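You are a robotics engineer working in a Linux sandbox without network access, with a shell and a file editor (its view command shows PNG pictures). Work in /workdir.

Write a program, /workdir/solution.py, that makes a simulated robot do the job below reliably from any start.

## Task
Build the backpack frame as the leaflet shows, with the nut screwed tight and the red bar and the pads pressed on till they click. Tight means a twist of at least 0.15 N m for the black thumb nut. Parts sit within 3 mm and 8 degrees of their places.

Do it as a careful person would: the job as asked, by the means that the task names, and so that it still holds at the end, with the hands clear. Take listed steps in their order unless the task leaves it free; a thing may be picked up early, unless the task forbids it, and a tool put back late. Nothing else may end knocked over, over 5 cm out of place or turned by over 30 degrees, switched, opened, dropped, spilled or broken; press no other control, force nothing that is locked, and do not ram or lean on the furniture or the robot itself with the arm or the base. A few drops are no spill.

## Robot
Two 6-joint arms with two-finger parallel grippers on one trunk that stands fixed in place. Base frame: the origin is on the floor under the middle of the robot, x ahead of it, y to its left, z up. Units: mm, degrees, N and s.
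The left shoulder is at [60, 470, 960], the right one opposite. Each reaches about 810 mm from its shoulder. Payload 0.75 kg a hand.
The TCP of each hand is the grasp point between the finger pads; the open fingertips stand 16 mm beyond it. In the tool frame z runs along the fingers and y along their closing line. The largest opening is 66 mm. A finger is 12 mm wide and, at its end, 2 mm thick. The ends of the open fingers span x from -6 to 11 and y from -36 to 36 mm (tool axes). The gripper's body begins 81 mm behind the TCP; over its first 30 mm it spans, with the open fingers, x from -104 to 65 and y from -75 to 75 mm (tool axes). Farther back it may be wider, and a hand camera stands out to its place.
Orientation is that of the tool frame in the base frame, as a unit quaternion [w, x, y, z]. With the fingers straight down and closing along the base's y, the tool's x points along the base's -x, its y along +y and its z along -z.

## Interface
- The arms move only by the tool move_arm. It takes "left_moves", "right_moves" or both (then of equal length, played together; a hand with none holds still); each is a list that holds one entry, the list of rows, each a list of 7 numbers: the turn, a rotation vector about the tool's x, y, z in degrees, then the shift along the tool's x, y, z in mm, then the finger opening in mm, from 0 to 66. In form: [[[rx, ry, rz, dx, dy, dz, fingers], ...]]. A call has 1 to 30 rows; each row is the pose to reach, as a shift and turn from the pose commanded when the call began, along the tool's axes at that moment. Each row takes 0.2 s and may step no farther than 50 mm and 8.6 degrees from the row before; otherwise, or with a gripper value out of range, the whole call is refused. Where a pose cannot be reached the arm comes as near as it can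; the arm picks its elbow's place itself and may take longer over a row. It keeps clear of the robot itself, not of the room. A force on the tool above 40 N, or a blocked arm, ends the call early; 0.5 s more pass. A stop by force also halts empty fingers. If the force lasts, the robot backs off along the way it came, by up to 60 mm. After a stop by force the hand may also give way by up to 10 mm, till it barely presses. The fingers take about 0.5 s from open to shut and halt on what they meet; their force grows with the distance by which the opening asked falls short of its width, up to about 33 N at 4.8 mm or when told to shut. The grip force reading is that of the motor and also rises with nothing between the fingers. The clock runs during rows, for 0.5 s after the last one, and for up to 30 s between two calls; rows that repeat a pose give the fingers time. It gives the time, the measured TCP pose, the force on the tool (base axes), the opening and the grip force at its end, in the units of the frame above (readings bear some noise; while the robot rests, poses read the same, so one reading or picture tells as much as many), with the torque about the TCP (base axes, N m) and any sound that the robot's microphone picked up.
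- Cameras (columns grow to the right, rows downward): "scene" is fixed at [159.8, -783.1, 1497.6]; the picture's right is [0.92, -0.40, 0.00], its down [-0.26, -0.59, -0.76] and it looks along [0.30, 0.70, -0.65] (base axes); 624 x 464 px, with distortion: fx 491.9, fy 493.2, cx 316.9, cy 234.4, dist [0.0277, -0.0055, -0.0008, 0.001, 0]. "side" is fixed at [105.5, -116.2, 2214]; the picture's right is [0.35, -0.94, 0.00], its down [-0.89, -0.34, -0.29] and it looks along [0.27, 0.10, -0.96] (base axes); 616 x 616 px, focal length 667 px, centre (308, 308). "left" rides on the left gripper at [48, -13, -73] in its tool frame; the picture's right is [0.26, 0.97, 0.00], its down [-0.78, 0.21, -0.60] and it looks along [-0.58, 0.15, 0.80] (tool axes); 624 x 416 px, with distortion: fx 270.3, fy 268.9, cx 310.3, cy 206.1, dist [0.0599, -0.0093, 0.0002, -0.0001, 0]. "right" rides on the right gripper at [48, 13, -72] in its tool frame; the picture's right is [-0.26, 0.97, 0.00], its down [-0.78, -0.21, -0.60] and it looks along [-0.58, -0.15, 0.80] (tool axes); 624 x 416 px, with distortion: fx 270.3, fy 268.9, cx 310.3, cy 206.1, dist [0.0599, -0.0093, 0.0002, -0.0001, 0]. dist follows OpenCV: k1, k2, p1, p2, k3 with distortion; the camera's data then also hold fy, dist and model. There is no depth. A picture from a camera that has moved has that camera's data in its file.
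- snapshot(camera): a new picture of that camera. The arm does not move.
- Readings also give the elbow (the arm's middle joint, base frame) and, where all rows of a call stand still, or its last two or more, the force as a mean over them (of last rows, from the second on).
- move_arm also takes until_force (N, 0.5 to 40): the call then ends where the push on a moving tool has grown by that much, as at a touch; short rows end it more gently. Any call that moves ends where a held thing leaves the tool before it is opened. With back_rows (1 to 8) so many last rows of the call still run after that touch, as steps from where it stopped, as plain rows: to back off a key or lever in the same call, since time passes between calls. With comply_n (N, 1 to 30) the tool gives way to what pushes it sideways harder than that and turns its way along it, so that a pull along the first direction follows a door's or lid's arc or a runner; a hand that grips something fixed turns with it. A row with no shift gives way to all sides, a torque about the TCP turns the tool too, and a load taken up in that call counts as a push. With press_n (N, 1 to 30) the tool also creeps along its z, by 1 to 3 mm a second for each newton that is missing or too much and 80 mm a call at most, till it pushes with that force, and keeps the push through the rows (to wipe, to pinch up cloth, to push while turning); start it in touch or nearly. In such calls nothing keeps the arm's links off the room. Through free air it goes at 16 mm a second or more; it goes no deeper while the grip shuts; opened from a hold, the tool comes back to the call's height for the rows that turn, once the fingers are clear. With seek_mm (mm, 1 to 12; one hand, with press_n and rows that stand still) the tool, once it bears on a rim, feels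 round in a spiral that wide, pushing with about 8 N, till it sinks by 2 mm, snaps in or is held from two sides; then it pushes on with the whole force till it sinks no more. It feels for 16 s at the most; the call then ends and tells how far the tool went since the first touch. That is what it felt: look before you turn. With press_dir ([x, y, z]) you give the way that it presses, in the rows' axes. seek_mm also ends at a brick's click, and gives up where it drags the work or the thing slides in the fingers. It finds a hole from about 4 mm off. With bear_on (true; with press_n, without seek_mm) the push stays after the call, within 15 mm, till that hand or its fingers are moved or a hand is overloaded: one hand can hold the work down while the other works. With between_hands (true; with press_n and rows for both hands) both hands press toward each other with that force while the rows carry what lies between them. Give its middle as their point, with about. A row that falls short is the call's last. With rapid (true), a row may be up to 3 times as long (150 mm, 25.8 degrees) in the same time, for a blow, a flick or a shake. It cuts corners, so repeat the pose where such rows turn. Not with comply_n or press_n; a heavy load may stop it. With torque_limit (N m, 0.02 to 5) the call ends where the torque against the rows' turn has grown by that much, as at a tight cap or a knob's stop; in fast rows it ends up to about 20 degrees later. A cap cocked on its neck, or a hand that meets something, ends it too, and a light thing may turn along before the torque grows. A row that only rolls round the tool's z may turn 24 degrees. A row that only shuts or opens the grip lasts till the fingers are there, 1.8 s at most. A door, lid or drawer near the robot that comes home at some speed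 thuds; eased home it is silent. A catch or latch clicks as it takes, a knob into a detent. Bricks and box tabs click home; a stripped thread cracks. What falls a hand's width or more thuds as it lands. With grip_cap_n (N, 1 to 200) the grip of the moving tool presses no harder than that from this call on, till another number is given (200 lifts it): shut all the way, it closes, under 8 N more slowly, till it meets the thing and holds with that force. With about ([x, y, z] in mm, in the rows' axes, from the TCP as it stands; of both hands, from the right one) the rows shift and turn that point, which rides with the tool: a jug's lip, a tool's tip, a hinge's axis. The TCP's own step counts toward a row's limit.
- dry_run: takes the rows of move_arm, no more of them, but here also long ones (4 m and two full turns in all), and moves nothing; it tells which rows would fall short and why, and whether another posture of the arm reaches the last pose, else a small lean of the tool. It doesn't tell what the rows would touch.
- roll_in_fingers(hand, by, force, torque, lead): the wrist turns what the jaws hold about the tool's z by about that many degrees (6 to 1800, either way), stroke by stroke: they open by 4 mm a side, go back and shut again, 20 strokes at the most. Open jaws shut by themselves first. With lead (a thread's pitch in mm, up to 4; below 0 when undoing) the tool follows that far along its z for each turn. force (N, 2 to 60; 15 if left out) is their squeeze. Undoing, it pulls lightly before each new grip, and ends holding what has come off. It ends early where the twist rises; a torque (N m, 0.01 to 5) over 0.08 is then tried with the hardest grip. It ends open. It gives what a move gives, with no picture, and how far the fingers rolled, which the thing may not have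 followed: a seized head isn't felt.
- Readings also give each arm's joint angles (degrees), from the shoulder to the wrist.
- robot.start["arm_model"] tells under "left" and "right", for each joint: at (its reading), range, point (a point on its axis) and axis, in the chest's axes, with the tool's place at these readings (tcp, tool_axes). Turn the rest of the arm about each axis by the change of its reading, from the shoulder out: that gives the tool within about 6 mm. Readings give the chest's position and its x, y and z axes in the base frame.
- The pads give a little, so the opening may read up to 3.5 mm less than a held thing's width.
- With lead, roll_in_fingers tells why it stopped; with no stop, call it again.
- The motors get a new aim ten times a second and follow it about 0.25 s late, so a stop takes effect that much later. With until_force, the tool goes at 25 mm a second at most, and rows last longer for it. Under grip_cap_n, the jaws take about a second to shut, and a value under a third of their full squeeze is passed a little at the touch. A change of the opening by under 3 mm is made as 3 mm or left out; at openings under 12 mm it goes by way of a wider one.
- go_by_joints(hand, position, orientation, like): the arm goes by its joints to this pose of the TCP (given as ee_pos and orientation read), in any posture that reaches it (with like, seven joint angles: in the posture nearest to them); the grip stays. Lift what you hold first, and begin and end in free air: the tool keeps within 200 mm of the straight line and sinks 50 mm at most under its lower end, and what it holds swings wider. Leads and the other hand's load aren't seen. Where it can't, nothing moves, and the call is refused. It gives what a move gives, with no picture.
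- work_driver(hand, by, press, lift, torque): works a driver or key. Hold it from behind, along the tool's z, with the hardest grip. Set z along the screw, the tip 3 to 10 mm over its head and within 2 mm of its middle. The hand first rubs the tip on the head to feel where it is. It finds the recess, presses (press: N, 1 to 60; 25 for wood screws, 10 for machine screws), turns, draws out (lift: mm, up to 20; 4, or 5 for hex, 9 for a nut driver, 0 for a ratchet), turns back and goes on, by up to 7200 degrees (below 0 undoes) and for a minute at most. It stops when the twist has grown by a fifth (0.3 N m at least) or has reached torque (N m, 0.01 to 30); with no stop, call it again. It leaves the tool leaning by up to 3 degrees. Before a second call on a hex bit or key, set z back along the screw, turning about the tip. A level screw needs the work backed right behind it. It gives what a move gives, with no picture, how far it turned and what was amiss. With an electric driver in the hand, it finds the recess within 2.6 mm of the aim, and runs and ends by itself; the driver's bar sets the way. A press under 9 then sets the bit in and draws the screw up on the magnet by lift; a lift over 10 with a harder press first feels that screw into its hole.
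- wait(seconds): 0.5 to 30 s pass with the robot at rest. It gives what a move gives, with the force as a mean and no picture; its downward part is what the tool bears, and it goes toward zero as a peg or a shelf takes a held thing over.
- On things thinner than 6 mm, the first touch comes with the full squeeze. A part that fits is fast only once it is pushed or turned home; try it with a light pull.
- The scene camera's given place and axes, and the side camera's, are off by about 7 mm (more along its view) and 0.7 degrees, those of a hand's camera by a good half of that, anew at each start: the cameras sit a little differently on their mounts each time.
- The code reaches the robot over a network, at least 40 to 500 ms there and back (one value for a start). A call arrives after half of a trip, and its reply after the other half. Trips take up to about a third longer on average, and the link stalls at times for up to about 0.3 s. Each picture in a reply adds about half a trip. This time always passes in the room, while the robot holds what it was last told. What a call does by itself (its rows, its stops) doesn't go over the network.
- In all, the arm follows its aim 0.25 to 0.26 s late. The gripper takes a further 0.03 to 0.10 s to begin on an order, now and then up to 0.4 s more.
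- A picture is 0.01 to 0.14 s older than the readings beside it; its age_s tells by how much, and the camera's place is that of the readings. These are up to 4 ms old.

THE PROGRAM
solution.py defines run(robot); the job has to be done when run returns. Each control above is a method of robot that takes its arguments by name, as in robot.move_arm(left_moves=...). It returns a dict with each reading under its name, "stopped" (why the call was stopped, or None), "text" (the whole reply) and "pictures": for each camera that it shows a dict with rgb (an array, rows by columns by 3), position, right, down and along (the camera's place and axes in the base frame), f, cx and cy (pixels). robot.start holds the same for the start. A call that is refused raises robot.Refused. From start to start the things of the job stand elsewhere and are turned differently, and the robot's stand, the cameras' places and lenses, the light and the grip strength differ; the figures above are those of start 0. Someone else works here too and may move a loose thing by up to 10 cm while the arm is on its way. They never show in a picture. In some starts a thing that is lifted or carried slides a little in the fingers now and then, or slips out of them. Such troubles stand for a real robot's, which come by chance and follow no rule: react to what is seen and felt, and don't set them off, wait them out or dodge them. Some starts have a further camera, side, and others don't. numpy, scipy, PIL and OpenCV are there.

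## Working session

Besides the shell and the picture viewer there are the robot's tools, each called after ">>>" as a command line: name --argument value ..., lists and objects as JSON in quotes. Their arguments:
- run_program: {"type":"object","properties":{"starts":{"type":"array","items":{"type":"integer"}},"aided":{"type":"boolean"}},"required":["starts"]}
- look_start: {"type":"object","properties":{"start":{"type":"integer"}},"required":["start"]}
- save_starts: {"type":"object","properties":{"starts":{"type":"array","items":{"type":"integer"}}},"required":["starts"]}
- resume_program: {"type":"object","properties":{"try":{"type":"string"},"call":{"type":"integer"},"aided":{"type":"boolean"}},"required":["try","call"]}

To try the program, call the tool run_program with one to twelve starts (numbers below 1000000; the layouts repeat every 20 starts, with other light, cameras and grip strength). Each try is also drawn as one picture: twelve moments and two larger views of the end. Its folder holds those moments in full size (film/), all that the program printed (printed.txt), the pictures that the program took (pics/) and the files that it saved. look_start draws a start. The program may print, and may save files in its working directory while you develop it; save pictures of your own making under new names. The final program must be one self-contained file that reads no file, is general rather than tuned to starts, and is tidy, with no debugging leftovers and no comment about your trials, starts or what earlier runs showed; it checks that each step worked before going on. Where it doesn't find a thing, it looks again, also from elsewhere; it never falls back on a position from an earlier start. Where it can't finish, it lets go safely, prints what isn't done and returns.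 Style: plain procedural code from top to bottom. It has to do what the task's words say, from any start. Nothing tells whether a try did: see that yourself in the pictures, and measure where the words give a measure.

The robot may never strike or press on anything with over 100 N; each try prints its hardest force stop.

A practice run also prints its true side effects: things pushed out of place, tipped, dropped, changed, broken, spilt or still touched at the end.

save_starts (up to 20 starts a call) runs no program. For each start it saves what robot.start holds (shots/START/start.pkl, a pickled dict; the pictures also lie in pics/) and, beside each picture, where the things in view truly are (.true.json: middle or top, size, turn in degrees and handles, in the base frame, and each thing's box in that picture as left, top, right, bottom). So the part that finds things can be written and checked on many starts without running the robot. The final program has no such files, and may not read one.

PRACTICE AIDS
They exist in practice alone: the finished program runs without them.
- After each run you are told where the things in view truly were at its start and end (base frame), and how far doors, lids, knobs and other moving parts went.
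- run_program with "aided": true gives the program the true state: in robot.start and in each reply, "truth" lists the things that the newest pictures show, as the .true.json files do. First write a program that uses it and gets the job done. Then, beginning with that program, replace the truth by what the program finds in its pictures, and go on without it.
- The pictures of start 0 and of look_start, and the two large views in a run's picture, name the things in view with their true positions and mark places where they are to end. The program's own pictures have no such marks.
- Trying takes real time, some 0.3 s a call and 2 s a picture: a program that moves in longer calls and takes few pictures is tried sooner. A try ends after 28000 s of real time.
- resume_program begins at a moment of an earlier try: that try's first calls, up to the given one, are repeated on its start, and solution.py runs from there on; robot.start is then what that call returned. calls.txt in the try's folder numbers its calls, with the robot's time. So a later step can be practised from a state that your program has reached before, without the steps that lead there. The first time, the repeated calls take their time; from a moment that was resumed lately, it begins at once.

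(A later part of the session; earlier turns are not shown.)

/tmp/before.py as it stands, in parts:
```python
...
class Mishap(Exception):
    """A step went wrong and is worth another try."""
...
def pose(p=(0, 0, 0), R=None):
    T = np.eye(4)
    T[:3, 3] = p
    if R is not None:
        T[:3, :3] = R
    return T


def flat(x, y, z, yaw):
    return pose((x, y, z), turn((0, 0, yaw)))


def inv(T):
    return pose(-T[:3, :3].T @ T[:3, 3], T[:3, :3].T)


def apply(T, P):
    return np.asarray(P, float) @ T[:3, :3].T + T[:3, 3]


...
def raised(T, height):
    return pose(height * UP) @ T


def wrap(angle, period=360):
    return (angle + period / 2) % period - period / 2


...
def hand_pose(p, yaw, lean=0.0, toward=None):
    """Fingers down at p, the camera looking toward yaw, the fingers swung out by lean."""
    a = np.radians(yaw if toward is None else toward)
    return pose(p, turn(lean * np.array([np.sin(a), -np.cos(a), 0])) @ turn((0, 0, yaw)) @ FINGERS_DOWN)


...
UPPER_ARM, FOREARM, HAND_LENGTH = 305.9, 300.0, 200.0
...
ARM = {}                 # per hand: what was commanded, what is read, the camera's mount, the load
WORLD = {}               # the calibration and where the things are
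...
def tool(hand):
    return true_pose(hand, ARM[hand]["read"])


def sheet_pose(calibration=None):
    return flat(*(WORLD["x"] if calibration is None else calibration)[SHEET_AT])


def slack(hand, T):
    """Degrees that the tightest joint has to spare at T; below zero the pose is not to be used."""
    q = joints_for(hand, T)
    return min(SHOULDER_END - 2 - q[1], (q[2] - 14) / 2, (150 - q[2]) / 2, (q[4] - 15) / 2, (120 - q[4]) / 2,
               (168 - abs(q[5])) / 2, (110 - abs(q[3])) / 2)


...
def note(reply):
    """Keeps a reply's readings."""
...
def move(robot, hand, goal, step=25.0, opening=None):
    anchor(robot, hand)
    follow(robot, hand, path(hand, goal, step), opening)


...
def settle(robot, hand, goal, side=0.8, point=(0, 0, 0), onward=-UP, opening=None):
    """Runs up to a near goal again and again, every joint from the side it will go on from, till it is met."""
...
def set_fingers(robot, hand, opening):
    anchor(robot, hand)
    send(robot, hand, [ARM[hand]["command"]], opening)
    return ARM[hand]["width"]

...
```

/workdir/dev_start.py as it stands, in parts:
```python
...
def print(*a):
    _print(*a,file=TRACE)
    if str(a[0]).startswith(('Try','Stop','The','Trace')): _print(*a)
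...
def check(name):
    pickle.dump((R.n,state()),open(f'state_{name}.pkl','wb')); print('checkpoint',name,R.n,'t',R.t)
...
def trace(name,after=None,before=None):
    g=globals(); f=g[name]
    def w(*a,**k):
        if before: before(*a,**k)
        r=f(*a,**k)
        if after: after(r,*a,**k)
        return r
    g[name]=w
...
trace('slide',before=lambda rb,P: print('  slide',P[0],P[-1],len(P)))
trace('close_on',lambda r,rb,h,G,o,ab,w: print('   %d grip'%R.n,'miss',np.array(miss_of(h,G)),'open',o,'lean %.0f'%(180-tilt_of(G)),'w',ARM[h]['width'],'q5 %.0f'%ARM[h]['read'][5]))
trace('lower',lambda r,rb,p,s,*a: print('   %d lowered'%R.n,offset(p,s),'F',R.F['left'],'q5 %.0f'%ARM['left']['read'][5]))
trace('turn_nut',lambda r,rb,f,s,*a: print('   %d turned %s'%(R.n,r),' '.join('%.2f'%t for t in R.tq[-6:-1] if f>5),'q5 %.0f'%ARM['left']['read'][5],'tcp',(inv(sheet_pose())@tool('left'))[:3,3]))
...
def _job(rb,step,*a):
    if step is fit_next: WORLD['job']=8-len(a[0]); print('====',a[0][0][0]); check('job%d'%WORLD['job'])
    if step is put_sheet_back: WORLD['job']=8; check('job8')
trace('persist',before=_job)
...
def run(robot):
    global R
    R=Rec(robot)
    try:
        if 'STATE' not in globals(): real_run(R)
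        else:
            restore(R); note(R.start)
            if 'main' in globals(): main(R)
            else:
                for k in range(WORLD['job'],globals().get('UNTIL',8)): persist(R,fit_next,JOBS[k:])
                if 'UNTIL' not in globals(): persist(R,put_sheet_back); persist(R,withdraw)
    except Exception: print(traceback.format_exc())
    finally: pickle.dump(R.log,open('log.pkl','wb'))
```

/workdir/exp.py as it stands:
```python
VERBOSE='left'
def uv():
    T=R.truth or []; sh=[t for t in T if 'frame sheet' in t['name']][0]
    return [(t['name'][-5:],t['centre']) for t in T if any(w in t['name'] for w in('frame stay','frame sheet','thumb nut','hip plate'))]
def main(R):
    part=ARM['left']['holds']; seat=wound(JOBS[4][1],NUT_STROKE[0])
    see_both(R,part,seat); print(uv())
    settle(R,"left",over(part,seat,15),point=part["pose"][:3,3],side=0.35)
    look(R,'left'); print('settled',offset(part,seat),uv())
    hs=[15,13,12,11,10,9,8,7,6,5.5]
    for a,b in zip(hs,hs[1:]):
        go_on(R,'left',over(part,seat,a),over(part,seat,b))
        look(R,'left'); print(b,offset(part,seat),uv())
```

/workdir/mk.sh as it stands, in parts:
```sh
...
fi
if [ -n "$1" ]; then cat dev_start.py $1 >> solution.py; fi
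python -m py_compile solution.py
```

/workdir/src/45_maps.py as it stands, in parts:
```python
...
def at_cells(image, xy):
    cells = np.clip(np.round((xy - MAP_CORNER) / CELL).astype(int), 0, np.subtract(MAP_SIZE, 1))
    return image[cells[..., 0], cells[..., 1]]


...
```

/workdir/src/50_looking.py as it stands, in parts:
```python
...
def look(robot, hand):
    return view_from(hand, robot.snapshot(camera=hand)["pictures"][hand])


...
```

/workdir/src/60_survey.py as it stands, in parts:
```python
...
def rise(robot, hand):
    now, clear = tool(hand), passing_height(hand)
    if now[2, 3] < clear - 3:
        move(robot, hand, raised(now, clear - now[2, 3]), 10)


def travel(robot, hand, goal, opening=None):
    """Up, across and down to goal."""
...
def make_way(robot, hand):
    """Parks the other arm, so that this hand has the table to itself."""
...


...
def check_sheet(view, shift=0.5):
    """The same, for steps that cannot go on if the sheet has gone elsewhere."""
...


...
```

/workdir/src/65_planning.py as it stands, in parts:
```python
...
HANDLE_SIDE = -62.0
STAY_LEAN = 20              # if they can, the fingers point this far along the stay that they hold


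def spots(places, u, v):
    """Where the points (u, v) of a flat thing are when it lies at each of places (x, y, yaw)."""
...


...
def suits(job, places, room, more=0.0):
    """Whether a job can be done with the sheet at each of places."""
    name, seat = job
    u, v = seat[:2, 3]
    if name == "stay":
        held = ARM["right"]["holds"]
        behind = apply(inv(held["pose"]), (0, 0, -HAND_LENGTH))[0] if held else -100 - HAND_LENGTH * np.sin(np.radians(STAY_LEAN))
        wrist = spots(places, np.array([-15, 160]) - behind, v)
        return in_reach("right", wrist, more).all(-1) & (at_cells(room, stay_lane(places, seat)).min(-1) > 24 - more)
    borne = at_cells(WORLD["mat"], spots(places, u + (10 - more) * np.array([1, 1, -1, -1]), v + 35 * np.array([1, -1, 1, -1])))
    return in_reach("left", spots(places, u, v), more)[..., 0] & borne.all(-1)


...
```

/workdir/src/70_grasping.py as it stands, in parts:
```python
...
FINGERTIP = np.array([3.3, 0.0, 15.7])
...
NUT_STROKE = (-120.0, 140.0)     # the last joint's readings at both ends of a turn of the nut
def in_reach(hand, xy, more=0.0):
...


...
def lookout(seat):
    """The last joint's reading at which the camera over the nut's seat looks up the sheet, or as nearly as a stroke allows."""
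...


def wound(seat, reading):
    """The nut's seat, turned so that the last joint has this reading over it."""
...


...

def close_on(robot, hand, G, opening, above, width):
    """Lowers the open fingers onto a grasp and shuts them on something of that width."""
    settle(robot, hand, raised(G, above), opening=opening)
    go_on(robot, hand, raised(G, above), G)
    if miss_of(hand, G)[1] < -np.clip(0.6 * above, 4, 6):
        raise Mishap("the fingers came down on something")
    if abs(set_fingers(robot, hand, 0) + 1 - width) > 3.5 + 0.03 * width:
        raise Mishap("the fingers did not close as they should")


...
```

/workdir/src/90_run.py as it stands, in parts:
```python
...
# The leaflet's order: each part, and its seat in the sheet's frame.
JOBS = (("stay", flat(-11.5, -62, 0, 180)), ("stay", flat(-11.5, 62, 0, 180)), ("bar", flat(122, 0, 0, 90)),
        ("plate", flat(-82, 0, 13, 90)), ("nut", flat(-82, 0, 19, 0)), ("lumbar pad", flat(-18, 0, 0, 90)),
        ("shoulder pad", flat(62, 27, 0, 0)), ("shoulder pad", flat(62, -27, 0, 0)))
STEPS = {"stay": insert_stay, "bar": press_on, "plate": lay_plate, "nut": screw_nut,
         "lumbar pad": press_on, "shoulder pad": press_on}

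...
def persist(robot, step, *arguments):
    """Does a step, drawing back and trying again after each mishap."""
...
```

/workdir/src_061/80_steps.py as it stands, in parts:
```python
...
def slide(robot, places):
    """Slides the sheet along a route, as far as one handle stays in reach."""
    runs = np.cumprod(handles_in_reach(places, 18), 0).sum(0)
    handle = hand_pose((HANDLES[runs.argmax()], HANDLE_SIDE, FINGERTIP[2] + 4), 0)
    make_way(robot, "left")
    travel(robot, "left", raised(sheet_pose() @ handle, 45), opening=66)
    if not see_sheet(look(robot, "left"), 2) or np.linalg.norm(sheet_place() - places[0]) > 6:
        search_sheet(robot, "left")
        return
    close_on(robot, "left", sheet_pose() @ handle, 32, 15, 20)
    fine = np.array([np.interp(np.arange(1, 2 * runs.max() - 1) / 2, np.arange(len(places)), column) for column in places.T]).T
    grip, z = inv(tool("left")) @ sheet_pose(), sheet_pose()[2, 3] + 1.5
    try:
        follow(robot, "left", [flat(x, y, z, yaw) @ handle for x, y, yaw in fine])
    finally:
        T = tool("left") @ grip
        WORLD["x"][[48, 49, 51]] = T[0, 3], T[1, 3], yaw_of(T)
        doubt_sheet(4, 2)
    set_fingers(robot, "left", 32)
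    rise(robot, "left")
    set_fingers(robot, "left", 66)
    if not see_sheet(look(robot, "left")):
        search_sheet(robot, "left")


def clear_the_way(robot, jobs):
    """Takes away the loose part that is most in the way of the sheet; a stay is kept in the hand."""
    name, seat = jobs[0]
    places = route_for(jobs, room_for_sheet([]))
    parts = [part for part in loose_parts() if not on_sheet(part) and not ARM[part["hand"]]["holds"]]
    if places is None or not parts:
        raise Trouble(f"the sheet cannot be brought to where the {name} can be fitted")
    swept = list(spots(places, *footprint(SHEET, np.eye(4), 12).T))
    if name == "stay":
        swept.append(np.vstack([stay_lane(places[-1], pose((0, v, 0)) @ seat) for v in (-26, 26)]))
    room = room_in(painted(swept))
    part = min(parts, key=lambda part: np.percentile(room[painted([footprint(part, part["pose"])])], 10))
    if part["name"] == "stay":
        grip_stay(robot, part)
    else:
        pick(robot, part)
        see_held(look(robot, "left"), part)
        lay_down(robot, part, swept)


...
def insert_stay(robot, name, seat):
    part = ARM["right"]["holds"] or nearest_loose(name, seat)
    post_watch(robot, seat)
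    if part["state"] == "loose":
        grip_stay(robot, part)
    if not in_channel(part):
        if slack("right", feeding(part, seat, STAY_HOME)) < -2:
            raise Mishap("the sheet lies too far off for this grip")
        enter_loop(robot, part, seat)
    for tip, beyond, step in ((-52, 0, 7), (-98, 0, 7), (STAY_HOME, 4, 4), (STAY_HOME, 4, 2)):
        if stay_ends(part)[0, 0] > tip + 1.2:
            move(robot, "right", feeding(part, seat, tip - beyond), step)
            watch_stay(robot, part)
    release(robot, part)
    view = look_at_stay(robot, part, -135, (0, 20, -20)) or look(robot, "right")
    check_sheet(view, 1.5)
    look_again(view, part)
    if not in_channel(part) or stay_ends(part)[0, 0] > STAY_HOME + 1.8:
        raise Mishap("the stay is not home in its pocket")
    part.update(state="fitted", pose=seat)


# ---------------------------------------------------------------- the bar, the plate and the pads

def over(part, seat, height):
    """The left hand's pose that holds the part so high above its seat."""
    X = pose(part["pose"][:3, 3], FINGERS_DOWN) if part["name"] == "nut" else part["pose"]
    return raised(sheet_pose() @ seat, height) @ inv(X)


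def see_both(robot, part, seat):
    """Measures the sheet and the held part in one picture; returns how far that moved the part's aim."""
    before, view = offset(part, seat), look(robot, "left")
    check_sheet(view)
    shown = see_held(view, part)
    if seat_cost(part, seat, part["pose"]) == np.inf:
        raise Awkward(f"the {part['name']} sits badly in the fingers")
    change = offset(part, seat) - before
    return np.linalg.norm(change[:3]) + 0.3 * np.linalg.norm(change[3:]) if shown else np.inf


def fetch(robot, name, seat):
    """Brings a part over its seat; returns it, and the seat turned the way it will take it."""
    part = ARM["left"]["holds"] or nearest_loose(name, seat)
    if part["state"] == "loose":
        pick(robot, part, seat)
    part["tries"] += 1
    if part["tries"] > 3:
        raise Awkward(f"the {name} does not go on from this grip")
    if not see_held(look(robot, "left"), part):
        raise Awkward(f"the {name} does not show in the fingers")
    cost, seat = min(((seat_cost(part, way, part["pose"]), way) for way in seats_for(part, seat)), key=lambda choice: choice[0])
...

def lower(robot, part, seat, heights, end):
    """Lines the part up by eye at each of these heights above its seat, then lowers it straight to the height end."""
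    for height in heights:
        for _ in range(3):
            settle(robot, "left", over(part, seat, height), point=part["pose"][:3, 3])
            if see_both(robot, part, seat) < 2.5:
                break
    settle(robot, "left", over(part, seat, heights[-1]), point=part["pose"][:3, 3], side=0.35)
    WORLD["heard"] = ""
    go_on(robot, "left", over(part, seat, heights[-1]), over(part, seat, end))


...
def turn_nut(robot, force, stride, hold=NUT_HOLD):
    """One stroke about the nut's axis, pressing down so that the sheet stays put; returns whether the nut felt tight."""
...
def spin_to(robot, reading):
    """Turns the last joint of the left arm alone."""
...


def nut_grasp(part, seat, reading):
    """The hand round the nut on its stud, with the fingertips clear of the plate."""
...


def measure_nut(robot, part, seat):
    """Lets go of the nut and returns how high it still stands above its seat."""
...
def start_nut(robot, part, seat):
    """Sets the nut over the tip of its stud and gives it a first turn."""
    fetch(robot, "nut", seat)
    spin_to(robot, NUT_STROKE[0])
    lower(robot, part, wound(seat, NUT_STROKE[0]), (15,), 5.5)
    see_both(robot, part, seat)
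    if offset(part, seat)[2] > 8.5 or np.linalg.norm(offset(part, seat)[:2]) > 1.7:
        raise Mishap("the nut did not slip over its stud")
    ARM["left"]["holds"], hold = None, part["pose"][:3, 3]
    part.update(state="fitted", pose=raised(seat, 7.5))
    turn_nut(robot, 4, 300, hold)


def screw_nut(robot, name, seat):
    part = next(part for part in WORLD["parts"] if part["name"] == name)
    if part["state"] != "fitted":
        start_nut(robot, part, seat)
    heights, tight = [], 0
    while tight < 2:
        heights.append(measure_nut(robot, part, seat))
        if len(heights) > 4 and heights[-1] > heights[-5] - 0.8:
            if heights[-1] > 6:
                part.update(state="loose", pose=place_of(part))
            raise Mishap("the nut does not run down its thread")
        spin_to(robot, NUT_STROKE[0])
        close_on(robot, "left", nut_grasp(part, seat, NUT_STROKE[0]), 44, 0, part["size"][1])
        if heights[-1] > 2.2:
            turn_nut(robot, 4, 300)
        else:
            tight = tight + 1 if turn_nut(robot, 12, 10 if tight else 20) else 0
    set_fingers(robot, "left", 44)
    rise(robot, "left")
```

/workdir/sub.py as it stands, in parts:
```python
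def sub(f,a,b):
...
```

```bash
cd /workdir && python - <<'P'
from sub import sub
sub('65_planning.py','''STAY_LEAN = 20              # if they can, the fingers point this far along the stay that they hold
''','''STAY_LEAN = 20              # if they can, the fingers point this far along the stay that they hold
# Where a fitted stay lies bare: the hand that takes it, the place along the sheet, the fingers' turn and their lean.
STAY_HOLDS = (("left", -22, 0, 0), ("left", -22, 180, 0), ("right", 80, 180, 0), ("right", 80, 180, STAY_LEAN))
''')
sub('65_planning.py','''    borne = at_cells(WORLD["mat"], spots(places, u + (10''','''    if name == "stay's last push":
        return np.any([in_reach(hand, spots(places, along + HAND_LENGTH * np.sin(np.radians(lean)), v), more)[..., 0]
                       for hand, along, _, lean in STAY_HOLDS], 0)
    borne = at_cells(WORLD["mat"], spots(places, u + (10''')
sub('80_steps.py','''f"the sheet cannot be brought to where the {name} can be fitted"''','''f"the sheet cannot be brought into reach for the {name}"''')
sub('80_steps.py','''    part.update(state="fitted", pose=seat)


# ---------------------------------------------------------------- the bar, the plate and the pads''','''    part.update(state="fitted", pose=seat)


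def pinch_stay(robot, seat):
    """Shuts the handier hand on a fitted stay; returns that hand."""
    holds = [(hand, hand_pose((along, seat[1, 3], 2 + lean / 12), yaw, lean) @ pose(-FINGERTIP))
             for hand, along, yaw, lean in STAY_HOLDS]
    hand, grasp = max(holds, key=lambda hold: min(slack(hold[0], sheet_pose() @ hold[1]), 6))
    make_way(robot, hand)
    travel(robot, hand, raised(sheet_pose() @ grasp, 45), opening=66)
    check_sheet(look(robot, hand), 2)
    close_on(robot, hand, sheet_pose() @ grasp, 28, 0, 10)
    check_sheet(look(robot, hand), 2)
    return hand


def push_stay_home(robot, name, seat):
    """Work on the nut shakes the stays back, and their ends no longer show: slides one on till it takes the sheet along."""
    hand = pinch_stay(robot, seat)
    afloat, onward = raised(tool(hand), 0.8), -sheet_pose()[:3, 0]
    for way in (5, 10, 15, 20):
        before = inv(sheet_pose()) @ tool(hand)
        move(robot, hand, pose(way * onward) @ afloat, 2)
        check_sheet(look(robot, hand), 3)
        if (before - inv(sheet_pose()) @ tool(hand))[0, 3] < 1.2:
            set_fingers(robot, hand, 28)
            rise(robot, hand)
            return
    raise Mishap("the stay does not meet the end of its pocket")


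# ---------------------------------------------------------------- the bar, the plate and the pads''')
sub('90_run.py','''JOBS = (("stay", flat(-11.5, -62, 0, 180)), ("stay", flat(-11.5, 62, 0, 180)), ("bar", flat(122, 0, 0, 90)),
        ("plate", flat(-82, 0, 13, 90)), ("nut", flat(-82, 0, 19, 0)), ("lumbar pad", flat(-18, 0, 0, 90)),
        ("shoulder pad", flat(62, 27, 0, 0)), ("shoulder pad", flat(62, -27, 0, 0)))
STEPS = {"stay": insert_stay, "bar": press_on, "plate": lay_plate, "nut": screw_nut,
''','''CHANNELS = (flat(-11.5, -62, 0, 180), flat(-11.5, 62, 0, 180))
JOBS = (*(("stay", seat) for seat in CHANNELS), ("bar", flat(122, 0, 0, 90)), ("plate", flat(-82, 0, 13, 90)),
        ("nut", flat(-82, 0, 19, 0)), *(("stay's last push", seat) for seat in CHANNELS),
        ("lumbar pad", flat(-18, 0, 0, 90)), ("shoulder pad", flat(62, 27, 0, 0)), ("shoulder pad", flat(62, -27, 0, 0)))
STEPS = {"stay": insert_stay, "bar": press_on, "plate": lay_plate, "nut": screw_nut, "stay's last push": push_stay_home,
''')
s=open('dev_start.py').read()
s=s.replace("WORLD['job']=8-len(a[0])","WORLD['job']=len(JOBS)-len(a[0])").replace("WORLD['job']=8; check('job8')","WORLD['job']=10; check('job10')").replace("globals().get('UNTIL',8)","globals().get('UNTIL',10)")
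open('dev_start.py','w').write(s)
P
cat > pulltest.py <<'P'
def true_u():
    T=R.truth or []; sh=[t for t in T if 'frame sheet' in t['name']]; u={}
    if not sh: return ''
    sx,sy=sh[0]['centre'][:2]; a=np.radians(sh[0]['yaw'])
    for t in T:
        if t['name']=='frame stay':
            d=np.subtract(t['centre'][:2],(sx,sy)); u[int(np.sign(np.cos(a)*d[1]-np.sin(a)*d[0]))]=np.cos(a)*d[0]+np.sin(a)*d[1]
    return 'TRUE u %.1f %.1f sheet %s'%(u.get(-1,np.nan),u.get(1,np.nan),sh[0]['centre'])
PUSHING=[None]
def _after_check(r,view,*a):
    if PUSHING[0]: h=view['hand']; print('      PUSH',PUSHING[0],h,'tips',apply(inv(sheet_pose())@tool(h),FINGERTIP),'w',ARM[h]['width'],'F',R.F[h],true_u())
trace('check_sheet',_after_check)
def pull_back(robot,seat,by):
    PUSHING[0]='pull'
    hand=pinch_stay(robot,seat)
    move(robot,hand,pose(by*sheet_pose()[:3,0])@raised(tool(hand),0.8),2)
    check_sheet(look(robot,hand),3); set_fingers(robot,hand,28); rise(robot,hand)
def _push(robot,name,seat):
    try:
        if PULL: pull_back(robot,seat,PULL)
        PUSHING[0]='push'; push_stay_home(robot,name,seat)
    finally: PUSHING[0]=None
STEPS["stay's last push"]=_push
PULL=5
P
cat pulltest.py > exp.py; cat >> exp.py <<'P'
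def main(R):
    part=ARM['left']['holds']; seat=JOBS[4][1]
    lower(R,part,wound(seat,NUT_STROKE[0]),(15,),5.5)
    see_both(R,part,seat); print(true_u())
    ARM["left"]["holds"], hold = None, part["pose"][:3, 3]
    part.update(state="fitted", pose=raised(seat, 7.5))
    turn_nut(R, 4, 300, hold); set_fingers(R,'left',44); rise(R,'left')
    for k in (5,6): persist(R,fit_next,JOBS[k:])
    look(R,'right'); print(true_u())
P
./mk.sh exp.py st.pkl
```

```text
resume at call 216
```

>>> resume_program --try "057_start216" --call 216 --aided true

```text
start 216: the program ran to its end; ended at 613 s after 74 calls; force stops 0; side effects: none; picture: runs/065_start216/film.png
truly, at the start (base frame, mm): frame stay middle [511.0, -371.0, 761.0], turned 83.0 degrees; frame stay middle [504.0, -430.0, 761.0], turned 83.0 degrees; teal hip plate middle [530.0, 350.0, 758.0], turned -90.0 degrees; red top bar middle [535.0, 265.0, 756.0], turned -90.0 degrees; black thumb nut middle [476.0, 219.0, 754.0], turned -75.0 degrees; shoulder pad middle [398.0, 353.0, 757.0], turned -90.0 degrees; shoulder pad middle [303.0, 368.0, 755.0], turned -62.0 degrees; lumbar pad middle [370.0, 244.0, 759.0], turned 17.0 degrees; backpack frame sheet middle [470.0, 30.0, 755.0], turned -90.0 degrees; pad board middle [470.0, 305.0, 748.0], turned -90.0 degrees; leaflet middle [751.0, -68.0, 873.0], turned -85.0 degrees
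truly, at the end (base frame, mm): frame stay middle [396.0, 111.0, 749.0], turned 120.0 degrees; frame stay middle [457.0, 5.0, 749.0], turned 120.0 degrees; teal hip plate middle [488.0, 93.0, 759.0], turned -150.0 degrees; red top bar middle [310.0, -8.0, 752.0], turned -150.0 degrees; black thumb nut middle [488.0, 93.0, 775.0], turned 135.0 degrees; shoulder pad middle [398.0, 353.0, 757.0], turned -90.0 degrees; shoulder pad middle [303.0, 368.0, 755.0], turned -62.0 degrees; lumbar pad middle [370.0, 244.0, 759.0], turned 17.0 degrees; backpack frame sheet middle [416.0, 52.0, 755.0], turned -150.0 degrees; pad board middle [470.0, 305.0, 748.0], turned -90.0 degrees; leaflet middle [751.0, -68.0, 873.0], turned -85.0 degrees; stay board middle [508.0, -401.0, 750.0], turned -97.0 degrees
```

```bash
cd /workdir && cut -c1-200 runs/065_start216/trace.txt
```

```text
   218 sheet True 191 0.88 [-0.1 -0.1  0.1 -0.1 -0.1  0.1] -> [ 404.8   47.3  743.3 -149.8] [411, 48, 755]/-150/0
   218 held True 27 0.72 [-0.7 -0.3  0.9 -0.6  0.2 -0.0] X [ 0.4 -0.1 17.4] [-0.1  0.1] w 24.2 | [481, 88, 783]/33/0
      off [-1.3  0.3 15.2 -0.1  0.1  0.1]
   226 lowered [ 0.1 -0.2  7.4 -0.2  0.2  0.1] F [-2.0  1.1  6.9] q5 -118
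   227 sheet True 192 0.86 [-0.5 -0.2 -0.4 -0.0 -0.0  0.1] -> [ 405.1   47.7  743.2 -149.6] [411, 48, 755]/-150/0
   227 held True 27 0.78 [ 0.5  0.3 -0.7  0.9  1.1  0.0] X [-0.1  0.2 18.2] [-1.2 -0.8] w 24.2 | [482, 89, 775]/33/0
      off [   0.1   -0.2    6.7    1.9   -0.2 -132.8]
TRUE u -11.3 -11.5 sheet [411.0, 48.0, 755.0]
   231 turned False  q5 140 tcp [-81.8   0.3  43.2]
==== stay's last push
checkpoint job5 233 t 512.6
   236 sheet True 169 0.97 [ 0.1  0.0 -0.1 -0.0 -0.0 -0.2] -> [ 405.1   47.6  743.2 -149.9] [411, 48, 755]/-150/0
      PUSH pull left tips [-21.9 -62.6  45.9] w 66.0 F [ 0.3  0.0  3.1] TRUE u -11.3 -11.5 sheet [411.0, 48.0, 755.0]
   240 grip miss [ 0.8  1.7  0.1] open 28 lean 0 w 8.4 q5 104
   241 sheet True 85 0.98 [ 0.1 -1.2 -0.1 -0.0 -0.0  0.1] -> [ 404.5   48.6  743.2 -149.8] [411, 49, 755]/-150/0
      PUSH pull left tips [-22.1 -61.6   0.3] w 8.4 F [-2.3  1.9  4.3] TRUE u -11.3 -11.5 sheet [411.0, 49.0, 755.0]
   243 sheet True 87 0.97 [-0.3  0.2  0.2  0.0 -0.0 -0.1] -> [ 404.8   48.6  743.2 -149.8] [411, 49, 755]/-150/0
      PUSH pull left tips [-18.4 -61.2   0.7] w 8.4 F [ 5.8 -5.2 -5.0] TRUE u -7.7 -11.5 sheet [411.0, 49.0, 755.0]
   247 sheet True 167 0.97 [ 0.2  0.1  0.0 -0.0 -0.0  0.1] -> [ 404.8   48.4  743.2 -149.7] [411, 49, 755]/-150/0
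      PUSH push left tips [-23.8 -62.1  46.9] w 66.0 F [ 1.4 -1.7  2.7] TRUE u -7.2 -11.5 sheet [411.0, 49.0, 755.0]
   252 grip miss [ 0.6  0.8  0.1] open 28 lean 0 w 8.4 q5 104
   253 sheet True 85 0.99 [ 0.1 -0.1 -0.1 -0.0 -0.0 -0.1] -> [ 404.6   48.5  743.2 -149.9] [411, 49, 755]/-150/0
      PUSH push left tips [-22.6 -61.9   1.2] w 8.4 F [ 3.3 -3.0  7.1] TRUE u -7.7 -11.5 sheet [411.0, 49.0, 755.0]
   255 sheet True 76 0.99 [ 0.0 -0.1 -0.2 -0.0  0.0  0.1] -> [ 404.5   48.5  743.2 -149.7] [411, 49, 755]/-150/0
      PUSH push left tips [-26.7 -62.3   1.6] w 8.4 F [-3.7  3.3  3.0] TRUE u -11.3 -11.5 sheet [411.0, 49.0, 755.0]
   257 sheet True 82 0.98 [-3.3  0.2  0.1  0.0  0.0 -0.6] -> [ 407.4   50.0  743.2 -150.3] [413, 50, 755]/-151/0
      PUSH push left tips [-26.7 -61.3   2.8] w 8.4 F [-4.3  4.5  2.0] TRUE u -12.0 -12.1 sheet [413.0, 50.0, 755.0]
==== stay's last push
checkpoint job6 259 t 554.9
   263 sheet True 187 0.99 [-0.1 -0.1  0.3 -0.0  0.0  0.0] -> [ 407.3   50.2  743.3 -150.3] [414, 50, 755]/-151/0
      PUSH pull right tips [ 81.9  60.8  45.5] w 65.7 F [ 0.2 -0.2  2.9] TRUE u -11.1 -11.2 sheet [414.0, 50.0, 755.0]
   270 grip miss [ 0.8 -0.2  0.4] open 28 lean 0 w 8.4 q5 24
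   271 sheet True 127 0.96 [-0.2 -0.0  0.4 -0.1  0.0 -0.1] -> [ 407.5   50.2  743.3 -150.4] [414, 50, 755]/-151/0
      PUSH pull right tips [ 80.0  61.2   2.0] w 8.4 F [ 0.9  0.8  4.2] TRUE u -11.1 -11.7 sheet [414.0, 50.0, 755.0]
   273 sheet True 119 0.99 [-0.0 -0.1  0.2 -0.0  0.0  0.0] -> [ 407.5   50.2  743.3 -150.3] [414, 50, 755]/-151/0
      PUSH pull right tips [ 85.0  60.9   2.9] w 8.4 F [ 8.0  8.7 -5.1] TRUE u -11.1 -7.2 sheet [414.0, 50.0, 755.0]
   277 sheet True 183 0.99 [ 0.1  0.2 -0.1  0.0 -0.0 -0.0] -> [ 407.6   50.0  743.3 -150.4] [414, 50, 755]/-151/0
      PUSH push right tips [ 80.2  62.5  44.6] w 66.0 F [-5.2 -6.4  1.4] TRUE u -11.1 -7.2 sheet [414.0, 50.0, 755.0]
   282 grip miss [ 0.8  1.7  0.3] open 28 lean 0 w 8.4 q5 24
   283 sheet True 129 0.98 [ 0.1  0.0  0.3 -0.0  0.0 -0.1] -> [ 407.5   49.8  743.3 -150.5] [414, 50, 755]/-151/0
      PUSH push right tips [ 80.4  61.5   0.3] w 8.4 F [ 0.0  0.1  2.5] TRUE u -11.1 -7.2 sheet [414.0, 50.0, 755.0]
   285 sheet True 138 0.98 [-0.5 -0.4  0.0 -0.0 -0.0  0.2] -> [ 407.7   50.3  743.3 -150.2] [414, 50, 755]/-151/0
      PUSH push right tips [ 75.6  60.8   2.1] w 8.4 F [-1.8 -1.7  1.2] TRUE u -12.5 -13.1 sheet [414.0, 50.0, 755.0]
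   287 sheet True 136 0.96 [-2.8 -0.3  0.1 -0.0  0.0  0.2] -> [ 409.9   51.9  743.3 -150.0] [416, 52, 755]/-150/0
      PUSH push right tips [ 75.5  60.7   1.8] w 8.4 F [-7.1 -8.8  2.0] TRUE u -12.2 -12.0 sheet [416.0, 52.0, 755.0]
TRUE u -12.2 -12.0 sheet [416.0, 52.0, 755.0]
```

```bash
cd /workdir && python - <<'P'
from sub import sub
sub('80_steps.py','''    afloat, onward = raised(tool(hand), 0.8), -sheet_pose()[:3, 0]
    for way in (5, 10, 15, 20):
        before = inv(sheet_pose()) @ tool(hand)
        move(robot, hand, pose(way * onward) @ afloat, 2)
        check_sheet(look(robot, hand), 3)
        if (before - inv(sheet_pose()) @ tool(hand))[0, 3] < 1.2:
''','''    afloat, channel = raised(tool(hand), 0.8), sheet_pose() @ seat
    for way in (5, 10, 15, 20):
        move(robot, hand, pose(way * channel[:3, 0]) @ afloat, 2)
        check_sheet(look(robot, hand), 3)
        if (inv(channel) @ sheet_pose() @ seat)[0, 3] > 2:
''')
P
cat pulltest.py > exp.py; cat >> exp.py <<'P'
def main(R):
    part=ARM['left']['holds']; seat=JOBS[4][1]
    lower(R,part,wound(seat,NUT_STROKE[0]),(15,),5.5)
    see_both(R,part,seat); print(true_u())
    ARM["left"]["holds"], hold = None, part["pose"][:3, 3]
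    part.update(state="fitted", pose=raised(seat, 7.5))
    turn_nut(R, 4, 300, hold); measure_nut(R,part,seat); print(true_u())
    reading=wrap(lookout(seat)-90); spin_to(R,reading)
    row=lambda o:[0,0,0,0,0,0,o]
    for mode in ('capped','staged','direct'):
        for k in range(8):
            G=pose((1.5 if k%2 else -1.5)*sheet_pose()[:3,0])@nut_grasp(part,seat,reading)
            settle(R,'left',G,opening=44,side=1.2)
            if mode=='capped':
                note(R.move_arm(left_moves=[[row(0)]],grip_cap_n=5)); note(R.move_arm(left_moves=[[row(0)]],grip_cap_n=200))
            elif mode=='staged': note(R.move_arm(left_moves=[[row(o) for o in (33,33,30,27,24,21,0)]]))
            else: set_fingers(R,'left',0)
            w=ARM['left']['width']; set_fingers(R,'left',44)
            if k%4==3: check_sheet(look(R,'left'),2); print(mode,k,w,true_u())
P
./mk.sh exp.py st.pkl
```

```text
resume at call 216
```

>>> resume_program --try "057_start216" --call 216 --aided true

```text
start 216: the program ran to its end; ended at 803 s after 155 calls; force stops 0; side effects: none; picture: runs/066_start216/film.png
truly, at the start (base frame, mm): frame stay middle [511.0, -371.0, 761.0], turned 83.0 degrees; frame stay middle [504.0, -430.0, 761.0], turned 83.0 degrees; teal hip plate middle [530.0, 350.0, 758.0], turned -90.0 degrees; red top bar middle [535.0, 265.0, 756.0], turned -90.0 degrees; black thumb nut middle [476.0, 219.0, 754.0], turned -75.0 degrees; shoulder pad middle [398.0, 353.0, 757.0], turned -90.0 degrees; shoulder pad middle [303.0, 368.0, 755.0], turned -62.0 degrees; lumbar pad middle [370.0, 244.0, 759.0], turned 17.0 degrees; backpack frame sheet middle [470.0, 30.0, 755.0], turned -90.0 degrees; pad board middle [470.0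, 305.0, 748.0], turned -90.0 degrees; leaflet middle [751.0, -68.0, 873.0], turned -85.0 degrees
truly, at the end (base frame, mm): frame stay middle [385.0, 106.0, 749.0], turned 120.0 degrees; frame stay middle [444.0, -4.0, 749.0], turned 120.0 degrees; teal hip plate middle [478.0, 87.0, 759.0], turned -150.0 degrees; red top bar middle [302.0, -16.0, 752.0], turned -149.0 degrees; black thumb nut middle [478.0, 88.0, 775.0], turned 142.0 degrees; shoulder pad middle [398.0, 353.0, 757.0], turned -90.0 degrees; shoulder pad middle [303.0, 368.0, 755.0], turned -62.0 degrees; lumbar pad middle [370.0, 244.0, 759.0], turned 17.0 degrees; backpack frame sheet middle [407.0, 46.0, 755.0], turned -150.0 degrees; pad board middle [470.0, 305.0, 748.0], turned -90.0 degrees; stay board middle [508.0, -401.0, 750.0], turned -97.0 degrees; leaflet middle [751.0, -68.0, 873.0], turned -85.0 degrees; teal cord lock barrel middle [610.0, -695.0, 764.0], turned -90.0 degrees; lining middle [826.0, 337.0, 759.0], its own corners [[797.0, 398.0, 741.0], [723.0, 276.0, 752.0], [910.0, 333.0, 741.0], [832.0, 456.0, 741.0]], 30% lying open; red cord lock barrel middle [670.0, -695.0, 764.0], turned -90.0 degrees
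```

```bash
cd /workdir && cut -c1-200 runs/066_start216/trace.txt
```

```text
   218 sheet True 191 0.88 [-0.1 -0.1  0.1 -0.1 -0.1  0.1] -> [ 404.8   47.3  743.3 -149.8] [411, 48, 755]/-150/0
   218 held True 27 0.72 [-0.7 -0.3  0.9 -0.6  0.2 -0.0] X [ 0.4 -0.1 17.4] [-0.1  0.1] w 24.2 | [481, 88, 783]/33/0
      off [-1.3  0.3 15.2 -0.1  0.1  0.1]
   225 lowered [ 0.8  0.7  7.5  0.0 -0.1  0.1] F [-6.3  5.6  7.0] q5 -118
   226 sheet True 194 0.88 [-0.2 -0.9 -0.2 -0.1  0.0  0.2] -> [ 404.6   47.9  743.2 -149.6] [410, 48, 755]/-150/0
   226 held True 25 0.75 [ 0.0  0.0 -0.5 -1.0  1.4  0.0] X [ 0.4 -0.1 17.9] [-1.5  1.1] w 23.6 | [481, 89, 775]/38/0
      off [   0.2   -0.1    7.1    1.0    1.8 -132.8]
TRUE u -9.6 -11.5 sheet [410.0, 48.0, 755.0]
   230 turned False  q5 139 tcp [-81.9   1.1  43.0]
   234 sheet True 190 0.91 [ 0.6  1.0  0.0 -0.0 -0.0 -0.3] -> [ 404.6   46.8  743.2 -149.9] [411, 47, 755]/-150/0
   234 seated 40 0.83 [-0.3 -0.2 -1.0 -0.0 -0.0 -0.0] [-0.2 -0.2  6.6  0.0 -0.0  0.0] | [482, 88, 775]/140/0
TRUE u -9.6 -11.5 sheet [411.0, 47.0, 755.0]
   254 sheet True 97 0.73 [-0.3  0.2 -0.1  0.0  0.0  0.4] -> [ 404.9   46.8  743.2 -149.5] [410, 47, 755]/-150/0
capped 3 24.5 TRUE u -10.4 -12.4 sheet [410.0, 47.0, 755.0]
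   278 sheet True 100 0.73 [-0.0 -1.4 -0.1 -0.0  0.0  0.4] -> [ 404.2   48.0  743.2 -149.1] [410, 48, 755]/-150/0
capped 7 24.5 TRUE u -10.1 -12.0 sheet [410.0, 48.0, 755.0]
   300 sheet True 100 0.76 [ 0.6  0.2 -0.0  0.0 -0.0 -0.0] -> [ 403.8   47.6  743.2 -149.1] [410, 48, 755]/-150/0
staged 3 24.5 TRUE u -9.6 -11.5 sheet [410.0, 48.0, 755.0]
   327 sheet True 98 0.77 [ 0.5  0.0 -0.1  0.0 -0.0  0.1] -> [ 403.4   47.4  743.2 -149.0] [409, 48, 755]/-150/0
staged 7 24.5 TRUE u -10.4 -11.5 sheet [409.0, 48.0, 755.0]
   349 sheet True 93 0.72 [ 0.8 -0.3 -0.0  0.0 -0.0  0.1] -> [ 402.6   47.2  743.2 -148.9] [408, 47, 755]/-150/0
direct 3 24.5 TRUE u -9.6 -11.5 sheet [408.0, 47.0, 755.0]
   371 sheet True 97 0.76 [ 1.4  0.7 -0.2  0.0 -0.0  0.0] -> [ 401.7   45.9  743.2 -148.8] [407, 46, 755]/-150/0
direct 7 24.5 TRUE u -10.9 -7.0 sheet [407.0, 46.0, 755.0]
```

```bash
cd /workdir && python - <<'P'
from sub import sub
sub('70_grasping.py','''def close_on(robot, hand, G, opening, above, width):
    """Lowers the open fingers onto a grasp and shuts them on something of that width."""
''','''def close_on(robot, hand, G, opening, above, width, gently=False):
    """Lowers the open fingers onto a grasp and shuts them on something of that width; gently, they do not jolt it."""
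''')
sub('70_grasping.py','''        raise Mishap("the fingers came down on something")
''','''        raise Mishap("the fingers came down on something")
    for gap in (6, 3, 0) if gently else ():
        set_fingers(robot, hand, width + gap)
''')
sub('80_steps.py','''close_on(robot, "left", sheet_pose() @ handle, 32, 15, 20)''','''close_on(robot, "left", sheet_pose() @ handle, 32, 15, 20, gently=True)''')
sub('80_steps.py','''close_on(robot, hand, sheet_pose() @ grasp, 28, 0, 10)''','''close_on(robot, hand, sheet_pose() @ grasp, 28, 0, 10, gently=True)''')
sub('80_steps.py','''44, 0, part["size"][1])''','''44, 0, part["size"][1], gently=True)''')
sub('80_steps.py','''def lower(robot, part, seat, heights, end):''','''def lower(robot, part, seat, heights, end, step=3.0):''')
sub('80_steps.py','''over(part, seat, heights[-1]), over(part, seat, end))''','''over(part, seat, heights[-1]), over(part, seat, end), step)''')
sub('80_steps.py','''wound(seat, NUT_STROKE[0]), (15,), 5.5)''','''wound(seat, NUT_STROKE[0]), (15,), 5.5, step=1.0)''')
s=open('dev_start.py').read()
s=s.replace("trace('close_on',lambda r,rb,h,G,o,ab,w:","trace('close_on',lambda r,rb,h,G,o,ab,w,**k:").replace("trace('lower',lambda r,rb,p,s,*a:","trace('lower',lambda r,rb,p,s,*a,**k:")
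open('dev_start.py','w').write(s)
P
./mk.sh pulltest.py; cat an.sh; cat endcheck.py
```

```text
#!/bin/bash
for r in runs/$1_*; do echo "== $r"; ./pr.sh $r 170 | grep "Trying again\|Stopped\|Traceback\|REFUSED\|laid down\|search sheet\|sheet False\|held False\|  < .*\(stop\|reach\|thud\|crack\|left the\)"; done
import sys,numpy as np
# each row: start, sheet(x,y,yaw), stay, stay, plate, bar, nut, shoulder, shoulder, lumbar  as (x,y,z,yaw)
seats={'stay':[(-11.5,-62),(-11.5,62)],'plate':[(-82,0)],'bar':[(122,0)],'nut':[(-82,0)],'shoulder':[(62,27),(62,-27)],'lumbar':[(-18,0)]}
Z=dict(stay=749,plate=759,bar=752,nut=768,shoulder=753,lumbar=755); Y=dict(stay=90,plate=0,bar=0,shoulder=0,lumbar=0)
for line in open(sys.argv[1]):
    v=list(map(float,line.split())); n,(sx,sy,sa),P=int(v[0]),v[1:4],np.reshape(v[4:],(8,4)); c,s=np.cos(np.radians(sa)),np.sin(np.radians(sa)); out=[]
    for name,(x,y,z,a) in zip('stay stay plate bar nut shoulder shoulder lumbar'.split(),P):
        u=np.array([c*(x-sx)+s*(y-sy),c*(y-sy)-s*(x-sx)]); per=360 if name=='bar' else 180
        out.append((min(np.linalg.norm(u-q) for q in seats[name]),z-Z[name],0 if name=='nut' else (a-sa-Y[name]+per/2)%per-per/2))
    o=np.abs(out); print(n,'worst shift %.1f mm, height %.0f, turn %.0f'%tuple(o.max(0)),np.round(o[:,0],1))
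```

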